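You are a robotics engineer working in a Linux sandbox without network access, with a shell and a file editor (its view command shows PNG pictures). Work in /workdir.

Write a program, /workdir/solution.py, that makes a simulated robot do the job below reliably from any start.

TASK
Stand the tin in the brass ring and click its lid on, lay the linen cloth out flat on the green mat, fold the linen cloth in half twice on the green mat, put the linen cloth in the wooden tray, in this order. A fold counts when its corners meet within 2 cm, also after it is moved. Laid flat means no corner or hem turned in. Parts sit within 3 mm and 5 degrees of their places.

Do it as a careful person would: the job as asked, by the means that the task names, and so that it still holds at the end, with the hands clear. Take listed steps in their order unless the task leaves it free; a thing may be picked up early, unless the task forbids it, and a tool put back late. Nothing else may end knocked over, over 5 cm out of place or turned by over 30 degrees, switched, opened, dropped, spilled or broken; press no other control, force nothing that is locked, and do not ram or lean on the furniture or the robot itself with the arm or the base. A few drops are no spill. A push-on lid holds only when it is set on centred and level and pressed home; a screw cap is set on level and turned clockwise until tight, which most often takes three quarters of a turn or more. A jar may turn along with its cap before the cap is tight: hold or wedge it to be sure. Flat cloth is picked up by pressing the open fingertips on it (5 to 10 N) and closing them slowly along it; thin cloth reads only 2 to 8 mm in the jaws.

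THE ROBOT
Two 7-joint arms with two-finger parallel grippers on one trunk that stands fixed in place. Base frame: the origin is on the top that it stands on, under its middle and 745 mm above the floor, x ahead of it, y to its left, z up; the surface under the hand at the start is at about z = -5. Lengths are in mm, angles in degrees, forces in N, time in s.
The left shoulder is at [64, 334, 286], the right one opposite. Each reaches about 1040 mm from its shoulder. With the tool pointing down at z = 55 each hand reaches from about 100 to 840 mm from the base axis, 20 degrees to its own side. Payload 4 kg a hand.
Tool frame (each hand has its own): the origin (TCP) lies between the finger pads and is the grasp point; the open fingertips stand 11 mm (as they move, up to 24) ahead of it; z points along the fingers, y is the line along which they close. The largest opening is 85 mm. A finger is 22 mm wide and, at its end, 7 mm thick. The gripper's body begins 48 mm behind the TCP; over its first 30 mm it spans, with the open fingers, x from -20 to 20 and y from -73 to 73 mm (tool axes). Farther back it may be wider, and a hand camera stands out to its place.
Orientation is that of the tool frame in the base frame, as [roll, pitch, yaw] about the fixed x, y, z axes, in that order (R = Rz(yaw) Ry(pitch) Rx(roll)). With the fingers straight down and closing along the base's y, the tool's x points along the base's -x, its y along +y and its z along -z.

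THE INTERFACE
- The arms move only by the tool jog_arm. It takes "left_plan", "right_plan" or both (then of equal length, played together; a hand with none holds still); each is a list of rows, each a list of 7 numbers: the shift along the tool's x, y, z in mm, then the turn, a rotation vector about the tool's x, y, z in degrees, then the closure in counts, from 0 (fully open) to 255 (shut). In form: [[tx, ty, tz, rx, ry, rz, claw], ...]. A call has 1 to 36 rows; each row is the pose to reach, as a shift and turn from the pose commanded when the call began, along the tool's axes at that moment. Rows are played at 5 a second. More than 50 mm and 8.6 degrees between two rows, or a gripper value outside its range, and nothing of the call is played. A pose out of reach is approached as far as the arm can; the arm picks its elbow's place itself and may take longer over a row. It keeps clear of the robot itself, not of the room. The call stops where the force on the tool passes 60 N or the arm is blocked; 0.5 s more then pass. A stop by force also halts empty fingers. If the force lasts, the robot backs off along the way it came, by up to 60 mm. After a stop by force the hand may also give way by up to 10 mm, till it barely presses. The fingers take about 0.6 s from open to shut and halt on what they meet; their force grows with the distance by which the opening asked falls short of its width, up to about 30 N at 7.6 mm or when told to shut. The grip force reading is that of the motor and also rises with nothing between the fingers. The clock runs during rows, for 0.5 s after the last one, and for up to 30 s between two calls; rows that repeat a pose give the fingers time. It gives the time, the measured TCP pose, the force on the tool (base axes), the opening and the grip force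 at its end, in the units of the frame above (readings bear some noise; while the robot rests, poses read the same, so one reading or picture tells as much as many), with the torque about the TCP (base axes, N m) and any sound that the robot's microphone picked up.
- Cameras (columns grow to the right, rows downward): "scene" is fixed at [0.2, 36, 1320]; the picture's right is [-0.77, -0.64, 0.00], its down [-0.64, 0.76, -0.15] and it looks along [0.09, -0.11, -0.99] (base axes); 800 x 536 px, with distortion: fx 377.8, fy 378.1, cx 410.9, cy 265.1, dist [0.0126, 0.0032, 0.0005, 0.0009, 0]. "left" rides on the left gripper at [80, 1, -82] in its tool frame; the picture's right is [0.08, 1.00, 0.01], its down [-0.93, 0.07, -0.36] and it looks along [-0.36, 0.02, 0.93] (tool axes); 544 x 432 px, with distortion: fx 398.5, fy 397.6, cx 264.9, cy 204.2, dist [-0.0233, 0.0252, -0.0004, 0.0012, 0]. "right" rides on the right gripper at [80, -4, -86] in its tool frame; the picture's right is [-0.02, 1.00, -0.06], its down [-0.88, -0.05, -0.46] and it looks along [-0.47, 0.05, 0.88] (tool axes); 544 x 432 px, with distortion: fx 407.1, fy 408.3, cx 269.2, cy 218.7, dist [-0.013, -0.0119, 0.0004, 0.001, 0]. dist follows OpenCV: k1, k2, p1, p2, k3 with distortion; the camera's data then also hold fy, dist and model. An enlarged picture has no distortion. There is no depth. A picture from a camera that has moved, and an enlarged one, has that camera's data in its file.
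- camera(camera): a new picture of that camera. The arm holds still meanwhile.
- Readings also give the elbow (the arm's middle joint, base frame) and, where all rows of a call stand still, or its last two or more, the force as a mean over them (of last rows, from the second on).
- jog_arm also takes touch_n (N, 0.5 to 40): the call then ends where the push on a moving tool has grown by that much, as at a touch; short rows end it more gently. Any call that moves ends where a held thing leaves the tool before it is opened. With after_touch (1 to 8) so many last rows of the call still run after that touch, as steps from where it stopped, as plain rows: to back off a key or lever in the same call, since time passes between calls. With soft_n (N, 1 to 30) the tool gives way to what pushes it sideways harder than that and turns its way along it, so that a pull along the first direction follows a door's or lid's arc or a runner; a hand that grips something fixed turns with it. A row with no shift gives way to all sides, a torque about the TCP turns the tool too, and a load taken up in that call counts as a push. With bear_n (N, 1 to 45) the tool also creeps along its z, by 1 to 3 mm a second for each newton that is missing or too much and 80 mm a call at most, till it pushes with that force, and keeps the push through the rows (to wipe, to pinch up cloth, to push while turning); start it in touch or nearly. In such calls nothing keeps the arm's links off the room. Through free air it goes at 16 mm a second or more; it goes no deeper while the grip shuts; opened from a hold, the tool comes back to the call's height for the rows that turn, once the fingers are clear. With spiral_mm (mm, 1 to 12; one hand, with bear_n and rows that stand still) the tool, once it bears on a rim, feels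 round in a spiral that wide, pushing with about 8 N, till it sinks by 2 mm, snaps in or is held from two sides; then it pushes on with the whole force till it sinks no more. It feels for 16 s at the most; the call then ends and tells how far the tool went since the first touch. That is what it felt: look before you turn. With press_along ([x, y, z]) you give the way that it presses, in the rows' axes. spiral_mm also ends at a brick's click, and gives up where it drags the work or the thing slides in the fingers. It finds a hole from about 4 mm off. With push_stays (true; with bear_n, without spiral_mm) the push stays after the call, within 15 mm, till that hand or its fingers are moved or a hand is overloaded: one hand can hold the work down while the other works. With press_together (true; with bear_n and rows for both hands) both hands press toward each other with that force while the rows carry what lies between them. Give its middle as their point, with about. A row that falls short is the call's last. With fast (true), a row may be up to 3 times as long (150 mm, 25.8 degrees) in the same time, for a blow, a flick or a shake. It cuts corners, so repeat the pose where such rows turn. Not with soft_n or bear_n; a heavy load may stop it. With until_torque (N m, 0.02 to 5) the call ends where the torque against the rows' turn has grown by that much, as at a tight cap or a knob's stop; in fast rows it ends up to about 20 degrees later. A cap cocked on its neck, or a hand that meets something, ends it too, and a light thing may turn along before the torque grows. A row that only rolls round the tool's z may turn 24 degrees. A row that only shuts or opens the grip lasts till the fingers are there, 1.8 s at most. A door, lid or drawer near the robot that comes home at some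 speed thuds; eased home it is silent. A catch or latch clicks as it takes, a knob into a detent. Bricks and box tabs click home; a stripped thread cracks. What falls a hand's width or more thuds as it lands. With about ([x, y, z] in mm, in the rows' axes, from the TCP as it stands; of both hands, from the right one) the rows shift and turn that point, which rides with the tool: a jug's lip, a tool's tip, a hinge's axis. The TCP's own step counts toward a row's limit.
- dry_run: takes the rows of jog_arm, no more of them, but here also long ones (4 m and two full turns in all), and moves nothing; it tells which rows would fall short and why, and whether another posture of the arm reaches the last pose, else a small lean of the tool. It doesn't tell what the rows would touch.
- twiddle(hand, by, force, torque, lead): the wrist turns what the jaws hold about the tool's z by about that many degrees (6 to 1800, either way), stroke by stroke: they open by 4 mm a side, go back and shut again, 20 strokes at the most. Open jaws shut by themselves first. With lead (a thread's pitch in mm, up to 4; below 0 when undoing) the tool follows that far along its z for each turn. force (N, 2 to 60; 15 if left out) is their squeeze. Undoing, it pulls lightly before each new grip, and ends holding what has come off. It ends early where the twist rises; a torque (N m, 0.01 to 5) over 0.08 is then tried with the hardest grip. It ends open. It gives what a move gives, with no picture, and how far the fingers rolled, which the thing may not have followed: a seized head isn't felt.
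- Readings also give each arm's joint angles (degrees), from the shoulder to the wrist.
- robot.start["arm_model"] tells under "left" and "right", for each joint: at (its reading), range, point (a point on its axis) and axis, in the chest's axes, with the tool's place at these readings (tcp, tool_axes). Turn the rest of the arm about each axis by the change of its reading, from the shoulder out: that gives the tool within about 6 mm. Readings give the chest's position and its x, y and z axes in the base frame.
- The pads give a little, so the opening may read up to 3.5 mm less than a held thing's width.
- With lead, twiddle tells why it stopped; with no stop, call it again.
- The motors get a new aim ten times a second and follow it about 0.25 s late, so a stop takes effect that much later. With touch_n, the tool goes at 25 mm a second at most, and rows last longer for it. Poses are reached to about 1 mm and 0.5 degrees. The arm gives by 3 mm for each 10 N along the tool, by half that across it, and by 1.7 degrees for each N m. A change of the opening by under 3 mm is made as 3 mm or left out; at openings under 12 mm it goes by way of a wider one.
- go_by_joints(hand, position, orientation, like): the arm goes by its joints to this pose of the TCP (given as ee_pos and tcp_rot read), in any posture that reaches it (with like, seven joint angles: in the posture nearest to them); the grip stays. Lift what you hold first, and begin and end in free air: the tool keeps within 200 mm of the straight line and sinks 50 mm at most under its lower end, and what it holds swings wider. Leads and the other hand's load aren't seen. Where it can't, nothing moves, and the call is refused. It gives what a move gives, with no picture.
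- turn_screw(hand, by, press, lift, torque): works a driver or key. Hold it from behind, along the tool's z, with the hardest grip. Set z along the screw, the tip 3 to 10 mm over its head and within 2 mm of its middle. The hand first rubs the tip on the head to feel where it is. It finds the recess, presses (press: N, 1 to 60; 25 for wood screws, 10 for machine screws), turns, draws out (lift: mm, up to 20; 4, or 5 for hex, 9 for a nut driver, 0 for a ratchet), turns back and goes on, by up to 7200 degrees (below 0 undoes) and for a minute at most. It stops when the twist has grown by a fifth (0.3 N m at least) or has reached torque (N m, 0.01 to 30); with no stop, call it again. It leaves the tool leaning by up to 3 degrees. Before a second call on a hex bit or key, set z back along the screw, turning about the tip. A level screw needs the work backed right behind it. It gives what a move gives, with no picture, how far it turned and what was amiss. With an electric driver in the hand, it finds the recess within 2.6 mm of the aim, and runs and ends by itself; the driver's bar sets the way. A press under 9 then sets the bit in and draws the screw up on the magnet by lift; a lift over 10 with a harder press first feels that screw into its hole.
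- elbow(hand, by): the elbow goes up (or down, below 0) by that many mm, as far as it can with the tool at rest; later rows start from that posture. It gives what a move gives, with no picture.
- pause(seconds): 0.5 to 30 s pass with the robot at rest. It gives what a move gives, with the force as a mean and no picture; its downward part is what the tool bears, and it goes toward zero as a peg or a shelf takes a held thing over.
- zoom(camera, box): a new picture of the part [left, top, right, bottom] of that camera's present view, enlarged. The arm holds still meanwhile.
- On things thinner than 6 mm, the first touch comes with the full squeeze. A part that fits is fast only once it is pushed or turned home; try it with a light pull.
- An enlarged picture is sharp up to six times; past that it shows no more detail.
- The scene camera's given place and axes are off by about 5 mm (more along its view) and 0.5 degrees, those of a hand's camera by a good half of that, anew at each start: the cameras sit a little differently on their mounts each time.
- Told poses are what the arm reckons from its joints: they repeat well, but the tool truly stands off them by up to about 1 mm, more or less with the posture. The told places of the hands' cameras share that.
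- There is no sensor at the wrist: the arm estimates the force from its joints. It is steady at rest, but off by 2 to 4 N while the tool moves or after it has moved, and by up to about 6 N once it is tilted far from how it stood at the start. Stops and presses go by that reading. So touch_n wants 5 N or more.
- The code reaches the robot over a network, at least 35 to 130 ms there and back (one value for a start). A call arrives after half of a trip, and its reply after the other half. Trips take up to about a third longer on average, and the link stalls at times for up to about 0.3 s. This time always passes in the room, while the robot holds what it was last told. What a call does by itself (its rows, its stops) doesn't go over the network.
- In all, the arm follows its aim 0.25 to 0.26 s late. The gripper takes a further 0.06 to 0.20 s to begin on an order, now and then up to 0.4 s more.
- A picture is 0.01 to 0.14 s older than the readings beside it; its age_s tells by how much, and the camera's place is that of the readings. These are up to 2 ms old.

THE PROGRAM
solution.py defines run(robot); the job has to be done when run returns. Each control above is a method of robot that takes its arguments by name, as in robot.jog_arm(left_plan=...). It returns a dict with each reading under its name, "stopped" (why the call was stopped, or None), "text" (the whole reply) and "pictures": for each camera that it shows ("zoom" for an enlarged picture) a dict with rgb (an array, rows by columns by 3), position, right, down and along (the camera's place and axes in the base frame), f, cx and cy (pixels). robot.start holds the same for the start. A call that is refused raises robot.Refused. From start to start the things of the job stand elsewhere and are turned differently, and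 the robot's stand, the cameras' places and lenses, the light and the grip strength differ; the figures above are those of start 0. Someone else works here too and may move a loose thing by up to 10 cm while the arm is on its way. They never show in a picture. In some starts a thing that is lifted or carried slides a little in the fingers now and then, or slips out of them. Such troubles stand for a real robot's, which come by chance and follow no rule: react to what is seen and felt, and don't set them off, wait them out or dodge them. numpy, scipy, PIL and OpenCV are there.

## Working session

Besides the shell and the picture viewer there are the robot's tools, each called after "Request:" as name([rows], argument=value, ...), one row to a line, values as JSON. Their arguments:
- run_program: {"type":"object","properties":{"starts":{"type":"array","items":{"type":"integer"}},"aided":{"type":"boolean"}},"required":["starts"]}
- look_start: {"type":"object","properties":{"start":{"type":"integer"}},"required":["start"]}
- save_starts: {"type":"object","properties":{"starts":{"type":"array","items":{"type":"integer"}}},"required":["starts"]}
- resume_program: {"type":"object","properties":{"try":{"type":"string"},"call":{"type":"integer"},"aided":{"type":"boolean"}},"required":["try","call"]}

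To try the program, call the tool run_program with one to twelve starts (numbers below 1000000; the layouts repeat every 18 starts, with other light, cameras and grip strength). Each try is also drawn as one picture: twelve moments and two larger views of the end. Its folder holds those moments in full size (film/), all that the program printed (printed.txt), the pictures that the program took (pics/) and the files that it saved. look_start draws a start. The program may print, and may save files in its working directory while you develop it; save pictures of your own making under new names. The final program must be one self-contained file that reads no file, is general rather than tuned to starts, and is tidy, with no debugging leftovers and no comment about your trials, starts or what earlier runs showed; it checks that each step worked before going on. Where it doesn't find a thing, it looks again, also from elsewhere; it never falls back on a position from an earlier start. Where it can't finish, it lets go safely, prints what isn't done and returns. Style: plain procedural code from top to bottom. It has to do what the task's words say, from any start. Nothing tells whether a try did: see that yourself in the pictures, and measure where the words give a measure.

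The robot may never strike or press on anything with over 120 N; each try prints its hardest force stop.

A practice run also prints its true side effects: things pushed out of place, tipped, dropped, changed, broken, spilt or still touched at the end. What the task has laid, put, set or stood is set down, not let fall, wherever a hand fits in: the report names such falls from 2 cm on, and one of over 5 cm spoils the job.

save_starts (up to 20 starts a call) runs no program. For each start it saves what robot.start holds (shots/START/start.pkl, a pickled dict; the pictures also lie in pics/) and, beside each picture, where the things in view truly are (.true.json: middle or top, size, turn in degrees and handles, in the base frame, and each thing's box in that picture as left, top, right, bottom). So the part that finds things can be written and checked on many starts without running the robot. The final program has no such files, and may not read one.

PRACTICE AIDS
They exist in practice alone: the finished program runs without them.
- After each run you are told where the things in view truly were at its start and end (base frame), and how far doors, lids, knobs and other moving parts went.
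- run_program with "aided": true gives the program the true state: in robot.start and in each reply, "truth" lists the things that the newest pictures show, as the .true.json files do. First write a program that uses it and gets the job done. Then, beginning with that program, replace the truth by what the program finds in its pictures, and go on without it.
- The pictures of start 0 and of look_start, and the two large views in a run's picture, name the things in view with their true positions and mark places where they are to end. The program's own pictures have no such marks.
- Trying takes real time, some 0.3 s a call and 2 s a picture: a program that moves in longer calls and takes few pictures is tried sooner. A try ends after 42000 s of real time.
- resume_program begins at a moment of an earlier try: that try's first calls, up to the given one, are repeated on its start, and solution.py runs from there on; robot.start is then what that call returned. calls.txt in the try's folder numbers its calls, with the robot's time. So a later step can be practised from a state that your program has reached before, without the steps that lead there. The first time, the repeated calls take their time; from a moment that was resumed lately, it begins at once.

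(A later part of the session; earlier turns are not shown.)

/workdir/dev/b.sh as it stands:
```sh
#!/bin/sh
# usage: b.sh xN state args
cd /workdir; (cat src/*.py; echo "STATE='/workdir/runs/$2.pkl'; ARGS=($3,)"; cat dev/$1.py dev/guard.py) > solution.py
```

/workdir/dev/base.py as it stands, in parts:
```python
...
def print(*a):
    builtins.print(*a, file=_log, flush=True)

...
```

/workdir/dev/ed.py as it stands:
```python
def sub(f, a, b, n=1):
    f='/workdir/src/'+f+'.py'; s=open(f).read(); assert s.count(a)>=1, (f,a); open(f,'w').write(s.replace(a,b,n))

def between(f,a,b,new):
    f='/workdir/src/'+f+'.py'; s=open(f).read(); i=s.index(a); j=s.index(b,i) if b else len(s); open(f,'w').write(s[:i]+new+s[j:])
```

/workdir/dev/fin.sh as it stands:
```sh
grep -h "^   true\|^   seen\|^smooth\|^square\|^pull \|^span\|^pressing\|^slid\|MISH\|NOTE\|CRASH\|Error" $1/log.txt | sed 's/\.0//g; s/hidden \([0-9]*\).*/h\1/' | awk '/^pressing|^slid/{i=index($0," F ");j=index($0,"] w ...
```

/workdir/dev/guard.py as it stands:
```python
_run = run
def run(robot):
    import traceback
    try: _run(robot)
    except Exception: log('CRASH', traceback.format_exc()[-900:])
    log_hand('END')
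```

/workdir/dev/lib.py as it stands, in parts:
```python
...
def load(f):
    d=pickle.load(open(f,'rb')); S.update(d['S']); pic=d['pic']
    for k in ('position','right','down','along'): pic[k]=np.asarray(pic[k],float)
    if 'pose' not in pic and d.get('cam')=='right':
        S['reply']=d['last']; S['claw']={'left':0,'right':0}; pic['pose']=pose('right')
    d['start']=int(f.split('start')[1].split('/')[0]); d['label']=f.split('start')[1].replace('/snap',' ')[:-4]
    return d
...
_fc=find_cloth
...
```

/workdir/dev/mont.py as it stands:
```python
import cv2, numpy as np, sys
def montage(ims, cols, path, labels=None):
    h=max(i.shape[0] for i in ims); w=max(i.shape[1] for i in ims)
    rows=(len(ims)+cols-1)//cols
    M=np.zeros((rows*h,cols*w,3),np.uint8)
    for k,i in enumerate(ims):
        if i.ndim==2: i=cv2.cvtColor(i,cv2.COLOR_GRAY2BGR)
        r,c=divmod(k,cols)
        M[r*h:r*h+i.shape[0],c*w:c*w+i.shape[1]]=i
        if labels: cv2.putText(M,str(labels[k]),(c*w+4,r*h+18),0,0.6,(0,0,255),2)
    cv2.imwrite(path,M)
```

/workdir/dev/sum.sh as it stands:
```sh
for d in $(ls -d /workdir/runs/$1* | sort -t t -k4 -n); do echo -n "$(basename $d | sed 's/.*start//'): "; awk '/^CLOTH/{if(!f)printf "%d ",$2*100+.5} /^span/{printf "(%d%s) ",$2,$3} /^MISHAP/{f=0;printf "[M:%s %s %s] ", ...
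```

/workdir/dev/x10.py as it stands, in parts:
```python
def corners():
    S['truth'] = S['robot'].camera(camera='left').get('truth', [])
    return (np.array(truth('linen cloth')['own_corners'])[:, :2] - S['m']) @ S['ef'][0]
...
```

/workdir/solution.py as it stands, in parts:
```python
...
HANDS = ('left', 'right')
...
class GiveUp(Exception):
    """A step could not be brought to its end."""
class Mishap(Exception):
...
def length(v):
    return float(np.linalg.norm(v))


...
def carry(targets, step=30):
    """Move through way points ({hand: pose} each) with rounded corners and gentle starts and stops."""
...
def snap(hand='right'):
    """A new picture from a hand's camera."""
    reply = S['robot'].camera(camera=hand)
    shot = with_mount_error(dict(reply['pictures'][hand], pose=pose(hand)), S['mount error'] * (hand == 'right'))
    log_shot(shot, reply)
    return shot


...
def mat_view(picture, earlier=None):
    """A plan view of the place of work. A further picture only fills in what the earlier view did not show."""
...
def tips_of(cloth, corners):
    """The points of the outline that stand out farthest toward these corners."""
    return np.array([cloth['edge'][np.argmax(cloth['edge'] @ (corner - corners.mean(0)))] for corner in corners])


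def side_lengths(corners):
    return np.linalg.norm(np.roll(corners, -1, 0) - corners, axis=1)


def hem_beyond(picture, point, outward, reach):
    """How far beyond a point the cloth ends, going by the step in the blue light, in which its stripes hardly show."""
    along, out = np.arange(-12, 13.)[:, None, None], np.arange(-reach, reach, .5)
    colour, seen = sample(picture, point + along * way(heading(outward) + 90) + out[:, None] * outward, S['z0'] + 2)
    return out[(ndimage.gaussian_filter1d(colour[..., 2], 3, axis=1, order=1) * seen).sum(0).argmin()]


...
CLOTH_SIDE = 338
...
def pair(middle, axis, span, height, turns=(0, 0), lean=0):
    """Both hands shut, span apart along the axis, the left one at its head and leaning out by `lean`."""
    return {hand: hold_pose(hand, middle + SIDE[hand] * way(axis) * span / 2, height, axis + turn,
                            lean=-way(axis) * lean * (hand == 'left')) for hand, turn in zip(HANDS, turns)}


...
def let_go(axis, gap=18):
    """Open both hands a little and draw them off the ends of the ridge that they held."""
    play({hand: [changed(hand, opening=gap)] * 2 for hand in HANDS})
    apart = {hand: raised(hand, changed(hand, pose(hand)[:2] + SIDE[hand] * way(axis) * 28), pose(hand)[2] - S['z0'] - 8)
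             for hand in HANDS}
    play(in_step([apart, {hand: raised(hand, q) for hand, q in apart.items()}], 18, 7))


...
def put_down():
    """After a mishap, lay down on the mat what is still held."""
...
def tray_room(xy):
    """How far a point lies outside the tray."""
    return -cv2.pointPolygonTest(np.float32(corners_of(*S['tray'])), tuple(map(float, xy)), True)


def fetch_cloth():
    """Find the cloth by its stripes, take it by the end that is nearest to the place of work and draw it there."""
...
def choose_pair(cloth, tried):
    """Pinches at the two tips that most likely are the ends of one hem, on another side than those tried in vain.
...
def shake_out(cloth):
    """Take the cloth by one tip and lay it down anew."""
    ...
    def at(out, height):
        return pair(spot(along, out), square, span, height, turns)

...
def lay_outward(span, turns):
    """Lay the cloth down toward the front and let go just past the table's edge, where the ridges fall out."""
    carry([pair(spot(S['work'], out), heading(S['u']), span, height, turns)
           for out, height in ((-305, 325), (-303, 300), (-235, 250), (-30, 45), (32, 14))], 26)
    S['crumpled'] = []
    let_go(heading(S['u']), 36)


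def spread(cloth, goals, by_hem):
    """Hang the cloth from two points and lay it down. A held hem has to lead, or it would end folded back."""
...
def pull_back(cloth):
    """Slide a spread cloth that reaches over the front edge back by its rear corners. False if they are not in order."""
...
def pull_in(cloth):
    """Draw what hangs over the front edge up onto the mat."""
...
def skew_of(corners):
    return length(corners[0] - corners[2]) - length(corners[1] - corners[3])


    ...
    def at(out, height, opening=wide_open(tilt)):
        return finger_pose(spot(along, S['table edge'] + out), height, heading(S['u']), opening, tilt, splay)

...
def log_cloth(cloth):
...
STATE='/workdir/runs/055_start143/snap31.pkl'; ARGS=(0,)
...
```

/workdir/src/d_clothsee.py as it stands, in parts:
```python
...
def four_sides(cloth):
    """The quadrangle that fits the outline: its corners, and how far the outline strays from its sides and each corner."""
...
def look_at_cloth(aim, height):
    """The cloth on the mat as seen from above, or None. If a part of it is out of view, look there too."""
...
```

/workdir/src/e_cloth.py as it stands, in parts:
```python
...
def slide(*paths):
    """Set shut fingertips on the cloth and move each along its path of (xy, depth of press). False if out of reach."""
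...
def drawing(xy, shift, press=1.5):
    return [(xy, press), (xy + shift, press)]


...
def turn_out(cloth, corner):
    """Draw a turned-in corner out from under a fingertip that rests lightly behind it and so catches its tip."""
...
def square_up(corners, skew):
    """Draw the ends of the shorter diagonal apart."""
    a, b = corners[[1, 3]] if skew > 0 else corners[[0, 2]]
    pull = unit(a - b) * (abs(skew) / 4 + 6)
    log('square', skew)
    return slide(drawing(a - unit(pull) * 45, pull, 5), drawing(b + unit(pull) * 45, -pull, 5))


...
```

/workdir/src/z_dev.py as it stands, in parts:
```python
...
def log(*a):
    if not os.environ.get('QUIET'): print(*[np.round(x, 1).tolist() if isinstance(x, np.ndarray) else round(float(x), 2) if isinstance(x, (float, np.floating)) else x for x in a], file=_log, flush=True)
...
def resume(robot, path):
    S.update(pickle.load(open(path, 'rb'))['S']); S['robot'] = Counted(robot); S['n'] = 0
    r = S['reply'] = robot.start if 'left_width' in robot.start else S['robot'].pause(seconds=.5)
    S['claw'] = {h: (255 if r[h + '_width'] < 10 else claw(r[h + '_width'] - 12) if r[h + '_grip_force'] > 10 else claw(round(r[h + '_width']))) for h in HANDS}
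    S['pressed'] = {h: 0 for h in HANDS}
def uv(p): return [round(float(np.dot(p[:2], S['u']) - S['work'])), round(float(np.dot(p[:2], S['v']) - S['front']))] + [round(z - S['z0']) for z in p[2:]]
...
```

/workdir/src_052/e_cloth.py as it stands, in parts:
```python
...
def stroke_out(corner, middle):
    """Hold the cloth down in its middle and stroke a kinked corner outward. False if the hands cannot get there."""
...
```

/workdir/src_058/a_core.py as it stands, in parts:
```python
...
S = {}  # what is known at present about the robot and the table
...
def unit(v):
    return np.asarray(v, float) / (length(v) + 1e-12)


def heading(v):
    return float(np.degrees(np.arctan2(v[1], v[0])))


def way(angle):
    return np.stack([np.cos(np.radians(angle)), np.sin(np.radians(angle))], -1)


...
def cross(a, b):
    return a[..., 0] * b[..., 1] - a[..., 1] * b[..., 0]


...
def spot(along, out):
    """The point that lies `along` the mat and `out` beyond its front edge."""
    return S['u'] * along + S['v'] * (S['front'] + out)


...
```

View /workdir/out/m1.png

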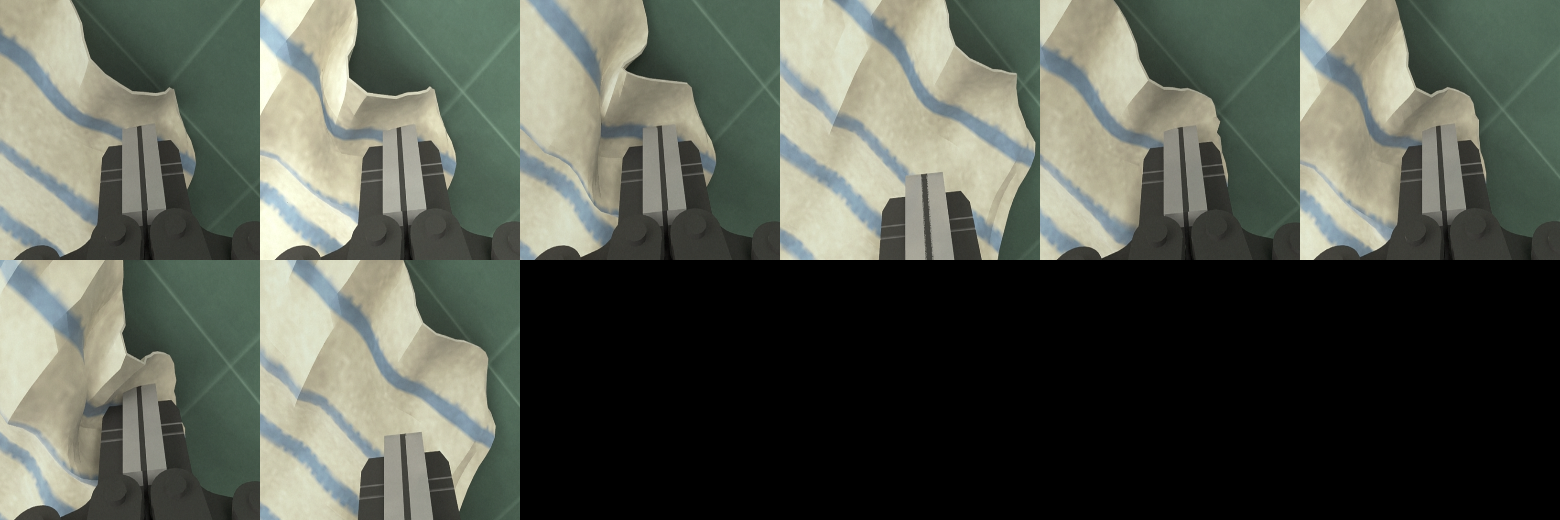

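```bash
cd /workdir/dev && for r in 056 057; do grep "^STROKE\|^CLOTH\|^STRIP\|^PRESS\|^[A-Z][A-Z]* " ../runs/${r}_start143/log.txt | cut -c1-110 | sed 's/, /,/g' | uniq | head -34; echo; done; cat x22.py | tail -12
```

```text
CLOTH 0.97 top 13 [[-176,-360,4],[-149,-36,2],[179,-50,5],[135,-350,0]]
STROKE 2 2.5 0.5 42
CLOTH 0.97 top 12 [[-176,-360,4],[-150,-36,2],[184,-47,3],[135,-350,0]]
CLOTH 0.95 top 12 [[-175,-359,4],[-146,-35,2],[188,-46,11],[135,-348,0]]
CLOTH 0.94 top 14 [[-174,-358,4],[-142,-35,2],[191,-40,0],[137,-346,0]]
CLOTH 0.94 top 14 [[-172,-355,4],[-142,-35,2],[186,-43,0],[137,-346,0]]
STROKE 2 6 1.5 42
CLOTH 0.94 top 13 [[-169,-354,4],[-136,-31,2],[196,-37,7],[140,-341,0]]
CLOTH 0.93 top 14 [[-169,-353,4],[-133,-31,2],[199,-39,11],[140,-339,0]]
CLOTH 0.92 top 15 [[-169,-352,4],[-131,-31,2],[197,-34,10],[141,-339,0]]
CLOTH 0.92 top 14 [[-169,-352,5],[-132,-31,2],[189,-43,1],[141,-339,0]]
STROKE 3 6 0.7 42
CLOTH 0.94 top 12 [[-167,-350,4],[-131,-30,2],[191,-40,0],[147,-348,0]]
CLOTH 0.97 top 11 [[-157,-357,4],[-130,-32,2],[197,-49,5],[159,-359,0]]
CLOTH 0.96 top 11 [[-152,-359,5],[-128,-33,2],[198,-55,5],[165,-370,0]]
CLOTH 0.94 top 11 [[-151,-359,5],[-128,-34,2],[197,-56,4],[161,-365,0]]
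END l t 646.9 rt 1063 call 55 [449.8,399.9,229.9,100.2,-0.1,-0.0,0.0] F [-0.4,-0.7,0.9] w 85.2 0.0 J [
END r t 646.9 rt 1063 call 55 [185.0,90.9,95.0,192.0,15.6,4.5,0.0] F [-0.8,-0.5,4.6] w 85.2 0.0 J [84,

CLOTH 0.98 top 15 [[-168,-353,5],[-156,-27,0],[163,-27,15],[158,-352,0]]
STROKE 2 6 0.7 42
CLOTH 0.95 top 15 [[-166,-348,4],[-146,-26,0],[181,-8,0],[161,-340,0]]
CLOTH 0.94 top 15 [[-166,-348,4],[-144,-25,0],[182,-7,-1],[162,-338,0]]
CLOTH 0.93 top 14 [[-166,-348,4],[-144,-25,0],[173,-16,5],[162,-338,0]]
CLOTH 0.94 top 14 [[-166,-348,4],[-144,-25,0],[173,-16,4],[162,-338,0]]
CLOTH 0.94 top 14 [[-166,-347,4],[-144,-25,0],[175,-13,-1],[162,-338,0]]
CLOTH 0.94 top 14 [[-166,-347,4],[-144,-25,0],[174,-15,3],[162,-338,0]]
STROKE 3 6 0.7 42
CLOTH 0.98 top 11 [[-154,-356,5],[-144,-26,0],[184,-23,4],[183,-356,0]]
CLOTH 0.92 top 14 [[-147,-349,4],[-144,-28,0],[179,-30,4],[177,-349,0]]
END l t 781.7 rt 366 call 68 [450.0,400.0,229.9,100.1,-0.2,0.1,0.0] F [1.0,-2.0,1.4] w 85.2 0.0 J [-9,
END r t 781.7 rt 366 call 68 [197.3,108.9,95.0,192.0,15.6,4.4,0.0] F [-1.8,0.3,3.5] w 84.8 0.0 J [83,

    set_down({'right': q}); play({'right': [changed('right', rise=-14)] * 3}); log_hand('long', 'right'); log_peek('right')
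    S['robot'].pause(seconds=seconds); lift_off(['right']); log_peek('right')
def run(robot):
    resume(robot, STATE); log_peek('right')
    close_up(2)
    stroke(2, 6, .7, 42, 25, 75)
    close_up(2)
    press_long(2, 10, 30)
    close_up(2)
    close_up(3)
    stroke(3, 6, .7, 42, 20, 90)
    close_up(3)
```

```bash
cd /workdir/dev && cat > p1.py <<'E'
from ed import sub, between
between('e_cloth','def turn_out(','def square_up(','''def stroke_out(corners, end, other):
    """Hold a hem down and stroke lightly along it and off its end. That pulls it taut and turns its corner out."""
    along = unit(corners[other] - corners[end])
    corner = corners[end] + 17 * way(heading(along) + 90) * np.sign(cross(along, corners.mean(0) - corners[end]))
    log('smooth', uv(corners[end]), uv(corners[other]))
    return slide(drawing(corner + along * 62, -along * 80, .3), drawing(corner + along * 280, 0, 6))


''')
E
python3 p1.py
cat > x24.py <<'E'
def run(robot):
    resume(robot, STATE)
    cloth = look_at_cloth(spot(S['work'], -200), 570)
    for a, b in ARGS:
        c, wavy, blunt = four_sides(cloth)
        ix = lambda n: np.argmax(c @ (S['v'] * (1 if n[0] == 'F' else -1) + S['u'] * (1 if n[1] == 'L' else -1)))
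        stroke_out(c, ix(a), ix(b))
        cloth = look_at_cloth(spot(S['work'], -200), 570)
E
sh b.sh x24 055_start143/snap31 "('RL','RR'),('RL','FL'),('FR','FL'),('FR','RR')"
```

```text
(no output)
```

Request:
resume_program(try="055_start143", call=235, aided=true)

```text
start 143: the program ran to its end; ended at 666 s after 44 calls; force stops 0; side effects: none; picture: runs/062_start143/film.png
truly, at the start (base frame, mm): wooden tray middle [558.0, -339.0, 8.0], turned 97.0 degrees; wax tin middle [530.0, -347.0, 16.0], turned 97.0 degrees; tin lid middle [529.0, -266.0, 8.0], turned 97.0 degrees; linen cloth middle [250.0, -366.0, 13.0], its own corners [[288.0, -373.0, -3.0], [365.0, -292.0, 9.0], [125.0, -330.0, -3.0], [171.0, -448.0, -3.0]], 29% lying open; wooden tray top [553.0, -303.0, 2.0], turned 97.0 degrees; star block middle [501.0, -634.0, 8.0], turned 142.0 degrees; letter i block middle [409.0, -547.0, 8.0], turned 110.0 degrees; wooden reglet middle [385.0, -665.0, 6.0], turned 86.0 degrees; letter b block middle [437.0, -705.0, 7.0], turned 108.0 degrees; metal furniture bar middle [311.0, -607.0, 6.0], turned 95.0 degrees; spring quoin middle [230.0, -630.0, 12.0], turned 75.0 degrees; type chase middle [454.0, -876.0, 7.0], turned 91.0 degrees; bookplate leaflet middle [182.0, -940.0, 135.0], turned 87.0 degrees
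truly, at the end (base frame, mm): wooden tray middle [558.0, -339.0, 8.0], turned 97.0 degrees; wax tin middle [552.0, -444.0, 16.0], turned 98.0 degrees; tin lid middle [552.0, -444.0, 27.0], turned 97.0 degrees; linen cloth middle [416.0, -11.0, -2.0], its own corners [[301.0, -218.0, 2.0], [617.0, -126.0, -1.0], [530.0, 193.0, 2.0], [217.0, 95.0, -3.0]], 97% lying open; green mat top [240.0, 153.0, -4.0], turned 102.0 degrees; wooden tray top [553.0, -303.0, 2.0], turned 97.0 degrees
```

```bash
cd /workdir/dev && r=$(ls ../runs | tail -1); sh fin.sh ../runs/$r; python3 seq.py "$r@:" 5 320
```

```text
   true [304, 311, 326, 328] skew 48 z [5, 0, 4, 2]   seen [316, 331, 332, 332] skew 25 27 wavy 6.6 blunt 12.7 h0
smooth [164, -373] [-180, -365]
l[0.5, -0.3, 1.7] r[-3.7, -0.7, 18.5] 
   true [327, 327, 320, 329] skew 17 z [5, 0, 5, 2]   seen [332, 332, 328, 330] skew 20 12 wavy 6.9 blunt 6.4 h0
smooth [165, -378] [188, -45]
NOTE unreachable
   true [327, 327, 320, 329] skew 17 z [5, 0, 5, 2]   seen [332, 332, 328, 331] skew 20 13 wavy 7.7 blunt 6.2 h0
smooth [-142, -31] [188, -45]
r[-2.5, -0.1, 2.5] l[-2.5, 1, 13.4] 
   true [328, 327, 320, 334] skew 14 z [5, 0, 4, 3]   seen [332, 332, 325, 337] skew 18 11 wavy 5.7 blunt 6.4 h0
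smooth [-149, -33] [-175, -362]
l[-0.5, -1.4, 1.2] r[-2, -1.2, 18.2] 
   true [328, 324, 329, 331] skew 13 z [5, 0, 5, 2]   seen [331, 329, 336, 332] skew 17 10 wavy 5.8 blunt 6.7 h0
```

View /workdir/out/m1.png

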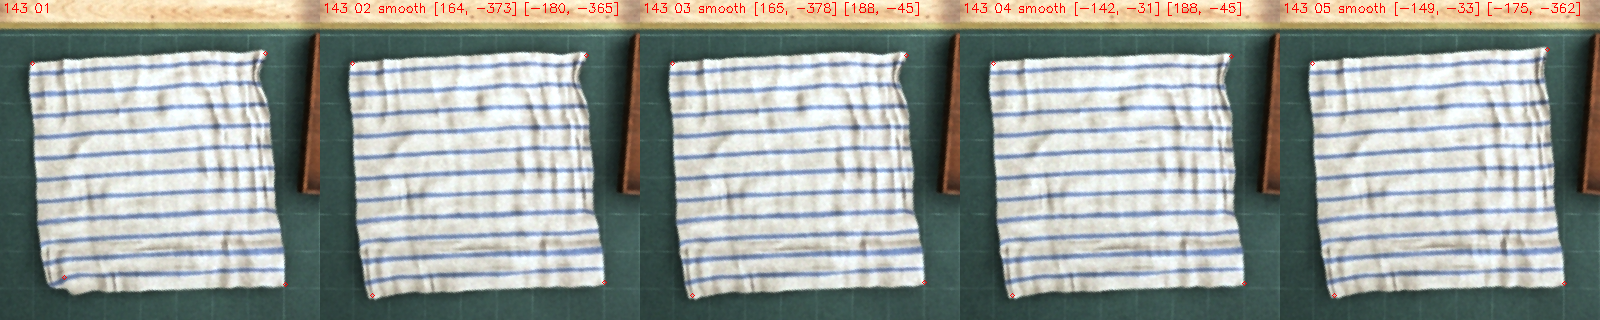

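```bash
cd /workdir && sed -n '/^def fold_again/,/^def push(/p' src_055/f_fold.py; grep -n "span\|CLOTH\|pull \|MISH\|heard" runs/055_start126/log.txt | tail -14 | cut -c1-150; cat dev/ed.py
```

```text
def fold_again(rear, front, overhangs):
    """Take both layers of the overhanging end by its corners and lay it on the other end."""
    half, square, give = S['side'] / 2, heading(S['u']), min(toward_right_foot(front[1] @ S['u']), 0)
    splays = {'left': 14 - 16 * give, 'right': 10 * give}
    if np.abs(overhangs - OVERHANG).max() > 10:
        raise Mishap('the end of the cloth does not lie at the table\'s edge')
    held, tilts, flaps = take_at_edge(front, overhangs, splays)
    turn = wrap(heading(front.mean(0) - rear.mean(0)) + 90 - square)
    leftward, forward = way(square + turn), way(square + turn - 90)
    hems = {hand: corner - leftward * SIDE[hand] * INSET for hand, corner in zip(HANDS, rear)}
    goal = {hand: hems[hand] + forward * (flaps[hand] + 15) for hand in HANDS}

    def one(hand, t, height, opening, last_tilt):
        return finger_pose(held[hand] + (goal[hand] - held[hand]) * t, height, square + turn * t, opening,
                           np.interp(t, [0, .6], [tilts[hand], last_tilt]), splays[hand])

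    last = {hand: next((tilt for tilt in range(0, 24, 2) if usable(hand, one(hand, 1, 9, 34, tilt))), 24) for hand in HANDS}

    def at(t, height, opening=0):
        return {hand: one(hand, t, height, opening, last[hand]) for hand in HANDS}

    carry([at(.03, 30), at(.2, .55 * half), at(.42, .8 * half), at(.6, .8 * half), at(.9, 60)], 16)
    log_tag('over')
    for height in (55, 40, 9):  # the other end slides easily, so it is looked at again before each step down
        shots = {hand: snap(hand) for hand in HANDS}
        shifts = {hand: hem_beyond(shots[hand], hems[hand], -forward, 24) for hand in HANDS}
        aside = hem_beyond(shots['right'], rear[1] + forward * (20 - shifts['right']), -leftward, 20)
        for hand in HANDS:
            if height == 55:  # what it has come forward by so far was drawn into the jaws
                flaps[hand] += max(-4 - shifts[hand], 0)
            goal[hand] = hems[hand] - leftward * (aside + 1) + forward * (flaps[hand] + 13 - shifts[hand])
        log('NOTE shift', *shifts.values(), aside); log_cloth(None)
        carry([at(1, max(height, 30)), at(1, height)], 16)
    log_hand('over'); log_peek('right'); log_peek('left')
    check_held()
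    play({hand: [at(1, 9, w)[hand] for w in (13, 20, 27, 34, 34)] for hand in HANDS})
    lift_off()
    log('FOLD2', last)
    return folded_ends(look_at_cloth(rear.mean(0) + S['v'] * half / 2, 380), square=True)


def push(path):
264:span 306.2 O
266:CLOTH 0.75 top 15 [[-180, -216, 12], [-145, 9, 0], [169, 9, -13], [138, -199, 0]]
268:pull back [134, -200] [-161, -204] -138.25
274:CLOTH 0.88 top 20 [[-168, -357, 6], [-135, -78, 0], [176, -41, 0], [154, -338, 0]]
282:span 328.33 I
284:CLOTH 0.83 top 24 [[-179, -357, 7], [-145, -46, 9], [172, -50, 0], [121, -240, 1]]
292:span 283.52 O
294:CLOTH 0.71 top 19 [[-192, 22, -56], [111, 17, -107], [157, -159, 3], [-94, -232, 0]]
296:pull in [144, -31] [-157, -29]
302:CLOTH 0.78 top 25 [[-195, -42, 8], [121, 12, 14], [167, -207, 0], [-97, -249, 3]]
304:pull in [126, -31] [-175, -44]
310:CLOTH 0.51 top 30 [[-196, -134, 2], [118, -93, 13], [167, -208, 0], [-92, -261, 2]]
318:span 308.13 O
320:CLOTH 0.28 top -700 [[-75, -33, -740], [190, 75, -740], [177, 26, -740], [-112, -82, -740]]
def sub(f, a, b, n=1):
    f='/workdir/src/'+f+'.py'; s=open(f).read(); assert s.count(a)>=1, (f,a); open(f,'w').write(s.replace(a,b,n))

def between(f,a,b,new):
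    f='/workdir/src/'+f+'.py'; s=open(f).read(); i=s.index(a); j=s.index(b,i) if b else len(s); open(f,'w').write(s[:i]+new+s[j:])
```

```bash
cd /workdir/dev && cat > p1.py <<'E'
from ed import sub, between
between('e_cloth','def stroke_out(',None,'''def stroke_out(corners, end, other):
    """Hold a hem down and stroke lightly along it and off its end. That pulls it taut and turns its corner out."""
    along = unit(corners[other] - corners[end])
    corner = corners[end] + 17 * way(heading(along) + 90) * np.sign(cross(along, corners.mean(0) - corners[end]))
    beyond = min(17, tray_room(corner) - 17)
    log('smooth', uv(corners[end]), uv(corners[other]))
    return slide(drawing(corner + along * 95, -along * (95 + beyond), .3), drawing(corner + along * 280, 0, 6))


def square_up(corners, skew):
    """Draw the ends of the shorter diagonal apart."""
    a, b = corners[[1, 3]] if skew > 0 else corners[[0, 2]]
    pull = unit(a - b) * (abs(skew) / 4 + 5)
    log('square', skew)
    return slide(drawing(a - unit(pull) * 45, pull, 5), drawing(b + unit(pull) * 45, -pull, 5))


def smooth(cloth, done):
    """Work on the worst fault of a nearly flat cloth that is not in the list of those done. False if none is left."""
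    corners, wavy, blunt = four_sides(cloth)
    tips = tips_of(cloth, corners)
    if cloth['mask'].sum() < 99000 or wavy > 20 or blunt.max() > 25:
        return False
    strokes = []
    for end, step in product(range(4), (1, 3)):
        other = (end + step) % 4
        along, slack = unit(corners[other] - corners[end]), CLOTH_SIDE - length(tips[other] - tips[end])
        name = [round((heading(d) - heading(S['u'])) / 45) % 8 for d in (along, corners[end] - cloth['middle'])]
        if name not in done and (blunt[end] > 5 or slack > 9):
            strokes.append((2 * blunt[end] + slack + (tips[end] - corners[end]) @ along, name, end, other))
    for _, name, end, other in sorted(strokes, reverse=True):
        done.append(name)
        if stroke_out(corners, end, other):
            return True
    if abs(skew_of(tips)) < 6 or blunt.max() > 9 or done.count('square') > 2:
        return False
    done.append('square')
    return square_up(corners, skew_of(tips))


def unevenness(cloth):
    """How far the cloth is from a full square on the open mat. Below 1, no corner or hem is turned in."""
    corners, wavy, blunt = four_sides(cloth)
    tips = tips_of(cloth, corners)
    slack = CLOTH_SIDE - side_lengths(tips).min()
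    return max(wavy / 9, blunt.max() / 6.5, slack / 13, abs(skew_of(tips)) / 9, cloth['hidden'].sum() / 15)


def lay_flat():
    """Spread the cloth again and again, from other sides when that gains nothing, and smooth it until it lies flat.

    Each time that it comes out nearly flat, a little more of what is left is put down to its own size and waves.
    """
    widest, tried, smoothed, nearly_flat = 0, [], [], 0
    for _ in range(120):
        try:
            cloth = look_at_cloth(spot(S['work'], -200), 570)
            if cloth is None:
                fetch_cloth()
                continue
            area = cloth['mask'].sum()
            in_front = cloth['edge'] @ S['v'] > S['front'] - 12
            overhanging = (cloth['hidden'] & in_front).sum()
            if (cloth['hidden'] & ~in_front).mean() > .15 and area < 55000:
                fetch_cloth()
                continue
            if overhanging >= 15 and pull_back(cloth):
                continue
            if overhanging > 110:
                pull_in(cloth)
                continue
            if smooth(cloth, smoothed):
                continue
            if unevenness(cloth) < min(1 + nearly_flat / 12, 1.6):
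                corners = four_sides(cloth)[0]
                S['side'] = side_lengths(corners).mean()
                return corners
            if area > widest + 4000:
                widest, tried = area, []
            nearly_flat, smoothed = nearly_flat + (area > 104000), []
            goals, by_hem, side = choose_pair(cloth, tried)
            if goals and len(tried) < (12 if widest > 104000 else 4):
                tried.append(side)
                spread(cloth, goals, by_hem)
            else:
                widest, tried = 0, []
                shake_out(cloth)
        except Mishap as mishap:
            log('MISHAP', mishap)
            put_down()
    raise GiveUp('the cloth would not lie flat')


''')
between('e_cloth','def lay_outward(','def spread(','''def lay_outward(span, turns, beyond):
    """Lay the cloth down toward the front and let go so far beyond the mat's edge, where the ridges fall out."""
    carry([pair(spot(S['work'], out), heading(S['u']), span, height, turns)
           for out, height in ((-305, 325), (-303, 300), (-235, 250), (beyond - 62, 45), (beyond, 14))], 26)
    S['crumpled'] = []
    let_go(heading(S['u']), 36)


''')
sub('e_cloth',"        lay_outward(span, turns)\n","        lay_outward(span, turns, np.interp(cloth['mask'].sum(), [60000, 72000], [8, 32]))  # doubled, it would slide off\n")
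between('f_fold',"    for hand in HANDS:  # what the other end has come","    carry([at(.97, 30)","""    shots = {hand: snap(hand) for hand in HANDS}
    shifts = {hand: hem_beyond(shots[hand], hems[hand], -forward, 24) for hand in HANDS}
    aside = hem_beyond(shots['right'], rear[1] + forward * (20 - shifts['right']), -leftward, 20)
    for hand, shift in shifts.items():  # what the other end has come forward by was drawn into the jaws, and so counts twice
        goal[hand] = goal[hand] - leftward * aside - forward * (shift + min(shift + 4, 0))
    log('NOTE shift', *shifts.values(), aside); log_cloth(None)
""")
sub('f_fold',"hems[hand] + leftward * 4 + forward","hems[hand] + leftward * 3 + forward")
sub('z_dev','LIMIT = 3300','LIMIT = 4000')
E
python3 p1.py; sed -i 's|/^stroke /{f=1;printf "s"} /^SMOOTHED/{f=0;printf " "}|/^smooth/{printf "s"} /^square/{printf "q"}|' sum.sh
cd /workdir; cat src/*.py dev/guard.py > solution.py; python3 -m pyflakes solution.py 2>/dev/null | head; cd dev; cat > t23.py <<'E'
import os; os.environ['QUIET']='1'
import lib
from lib import *
F=pickle.load(open('flats.pkl','rb'))
lib.set_down=lambda g:P.update(g); P={}; lib.pose=lambda h:P[h].copy(); lib.play=lib.lift_off=lib.log_hand=lambda *a,**k:None
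for f in F[::25]:
    c=None
    for n in f['ns']: d=load(f"{f['run']}/snap{n:02d}.pkl"); c=lib._fc(mat_view(d['pic'],c))
    done=[]; n=0
    while smooth(c,done): n+=1
    print(f['label'],f['open'],c['mask'].sum(),n,done,round(unevenness(c),2))
E
python3 t23.py
```

```text
101 33 1.0 115593 2 [[0, 5], [2, 5]] 0.8
91 33 0.99 114431 3 [[6, 1], [4, 1], [2, 7], [4, 7], [0, 3]] 2.9
108 44 1.0 117404 5 [[4, 7], [2, 7], 'square', 'square', 'square'] 1.32
116 36 0.95 111154 4 [[6, 1], [4, 1], [2, 7], [0, 5], [2, 5], [0, 3]] 2.74
123 34 0.99 114127 0 [] 0.47
125 56 0.93 106800 2 [[2, 5], [0, 5], [2, 7], [6, 3], [6, 1]] 2.5
132 73 0.95 111899 7 [[4, 1], [0, 3], [6, 1], [2, 7], [6, 3], 'square', 'square', 'square'] 3.02
142 61 0.94 108270 6 [[0, 3], [6, 3], [2, 5], [4, 1], [0, 5], [4, 7], [2, 7]] 2.38
```

```bash
cd /workdir && ls && wc -l src/*.py && cat src/*.py dev/guard.py | diff - solution.py && echo same
```

```text
__pycache__
dev
out
pics
runs
shots
solution.py
src
src_026
src_045
src_048
src_052
src_053
src_055
src_058
start0
  270 src/a_core.py
  262 src/b_vision.py
  259 src/c_tin.py
  169 src/d_clothsee.py
  476 src/e_cloth.py
  289 src/f_fold.py
   55 src/y_run.py
   73 src/z_dev.py
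 1853 total
same
```

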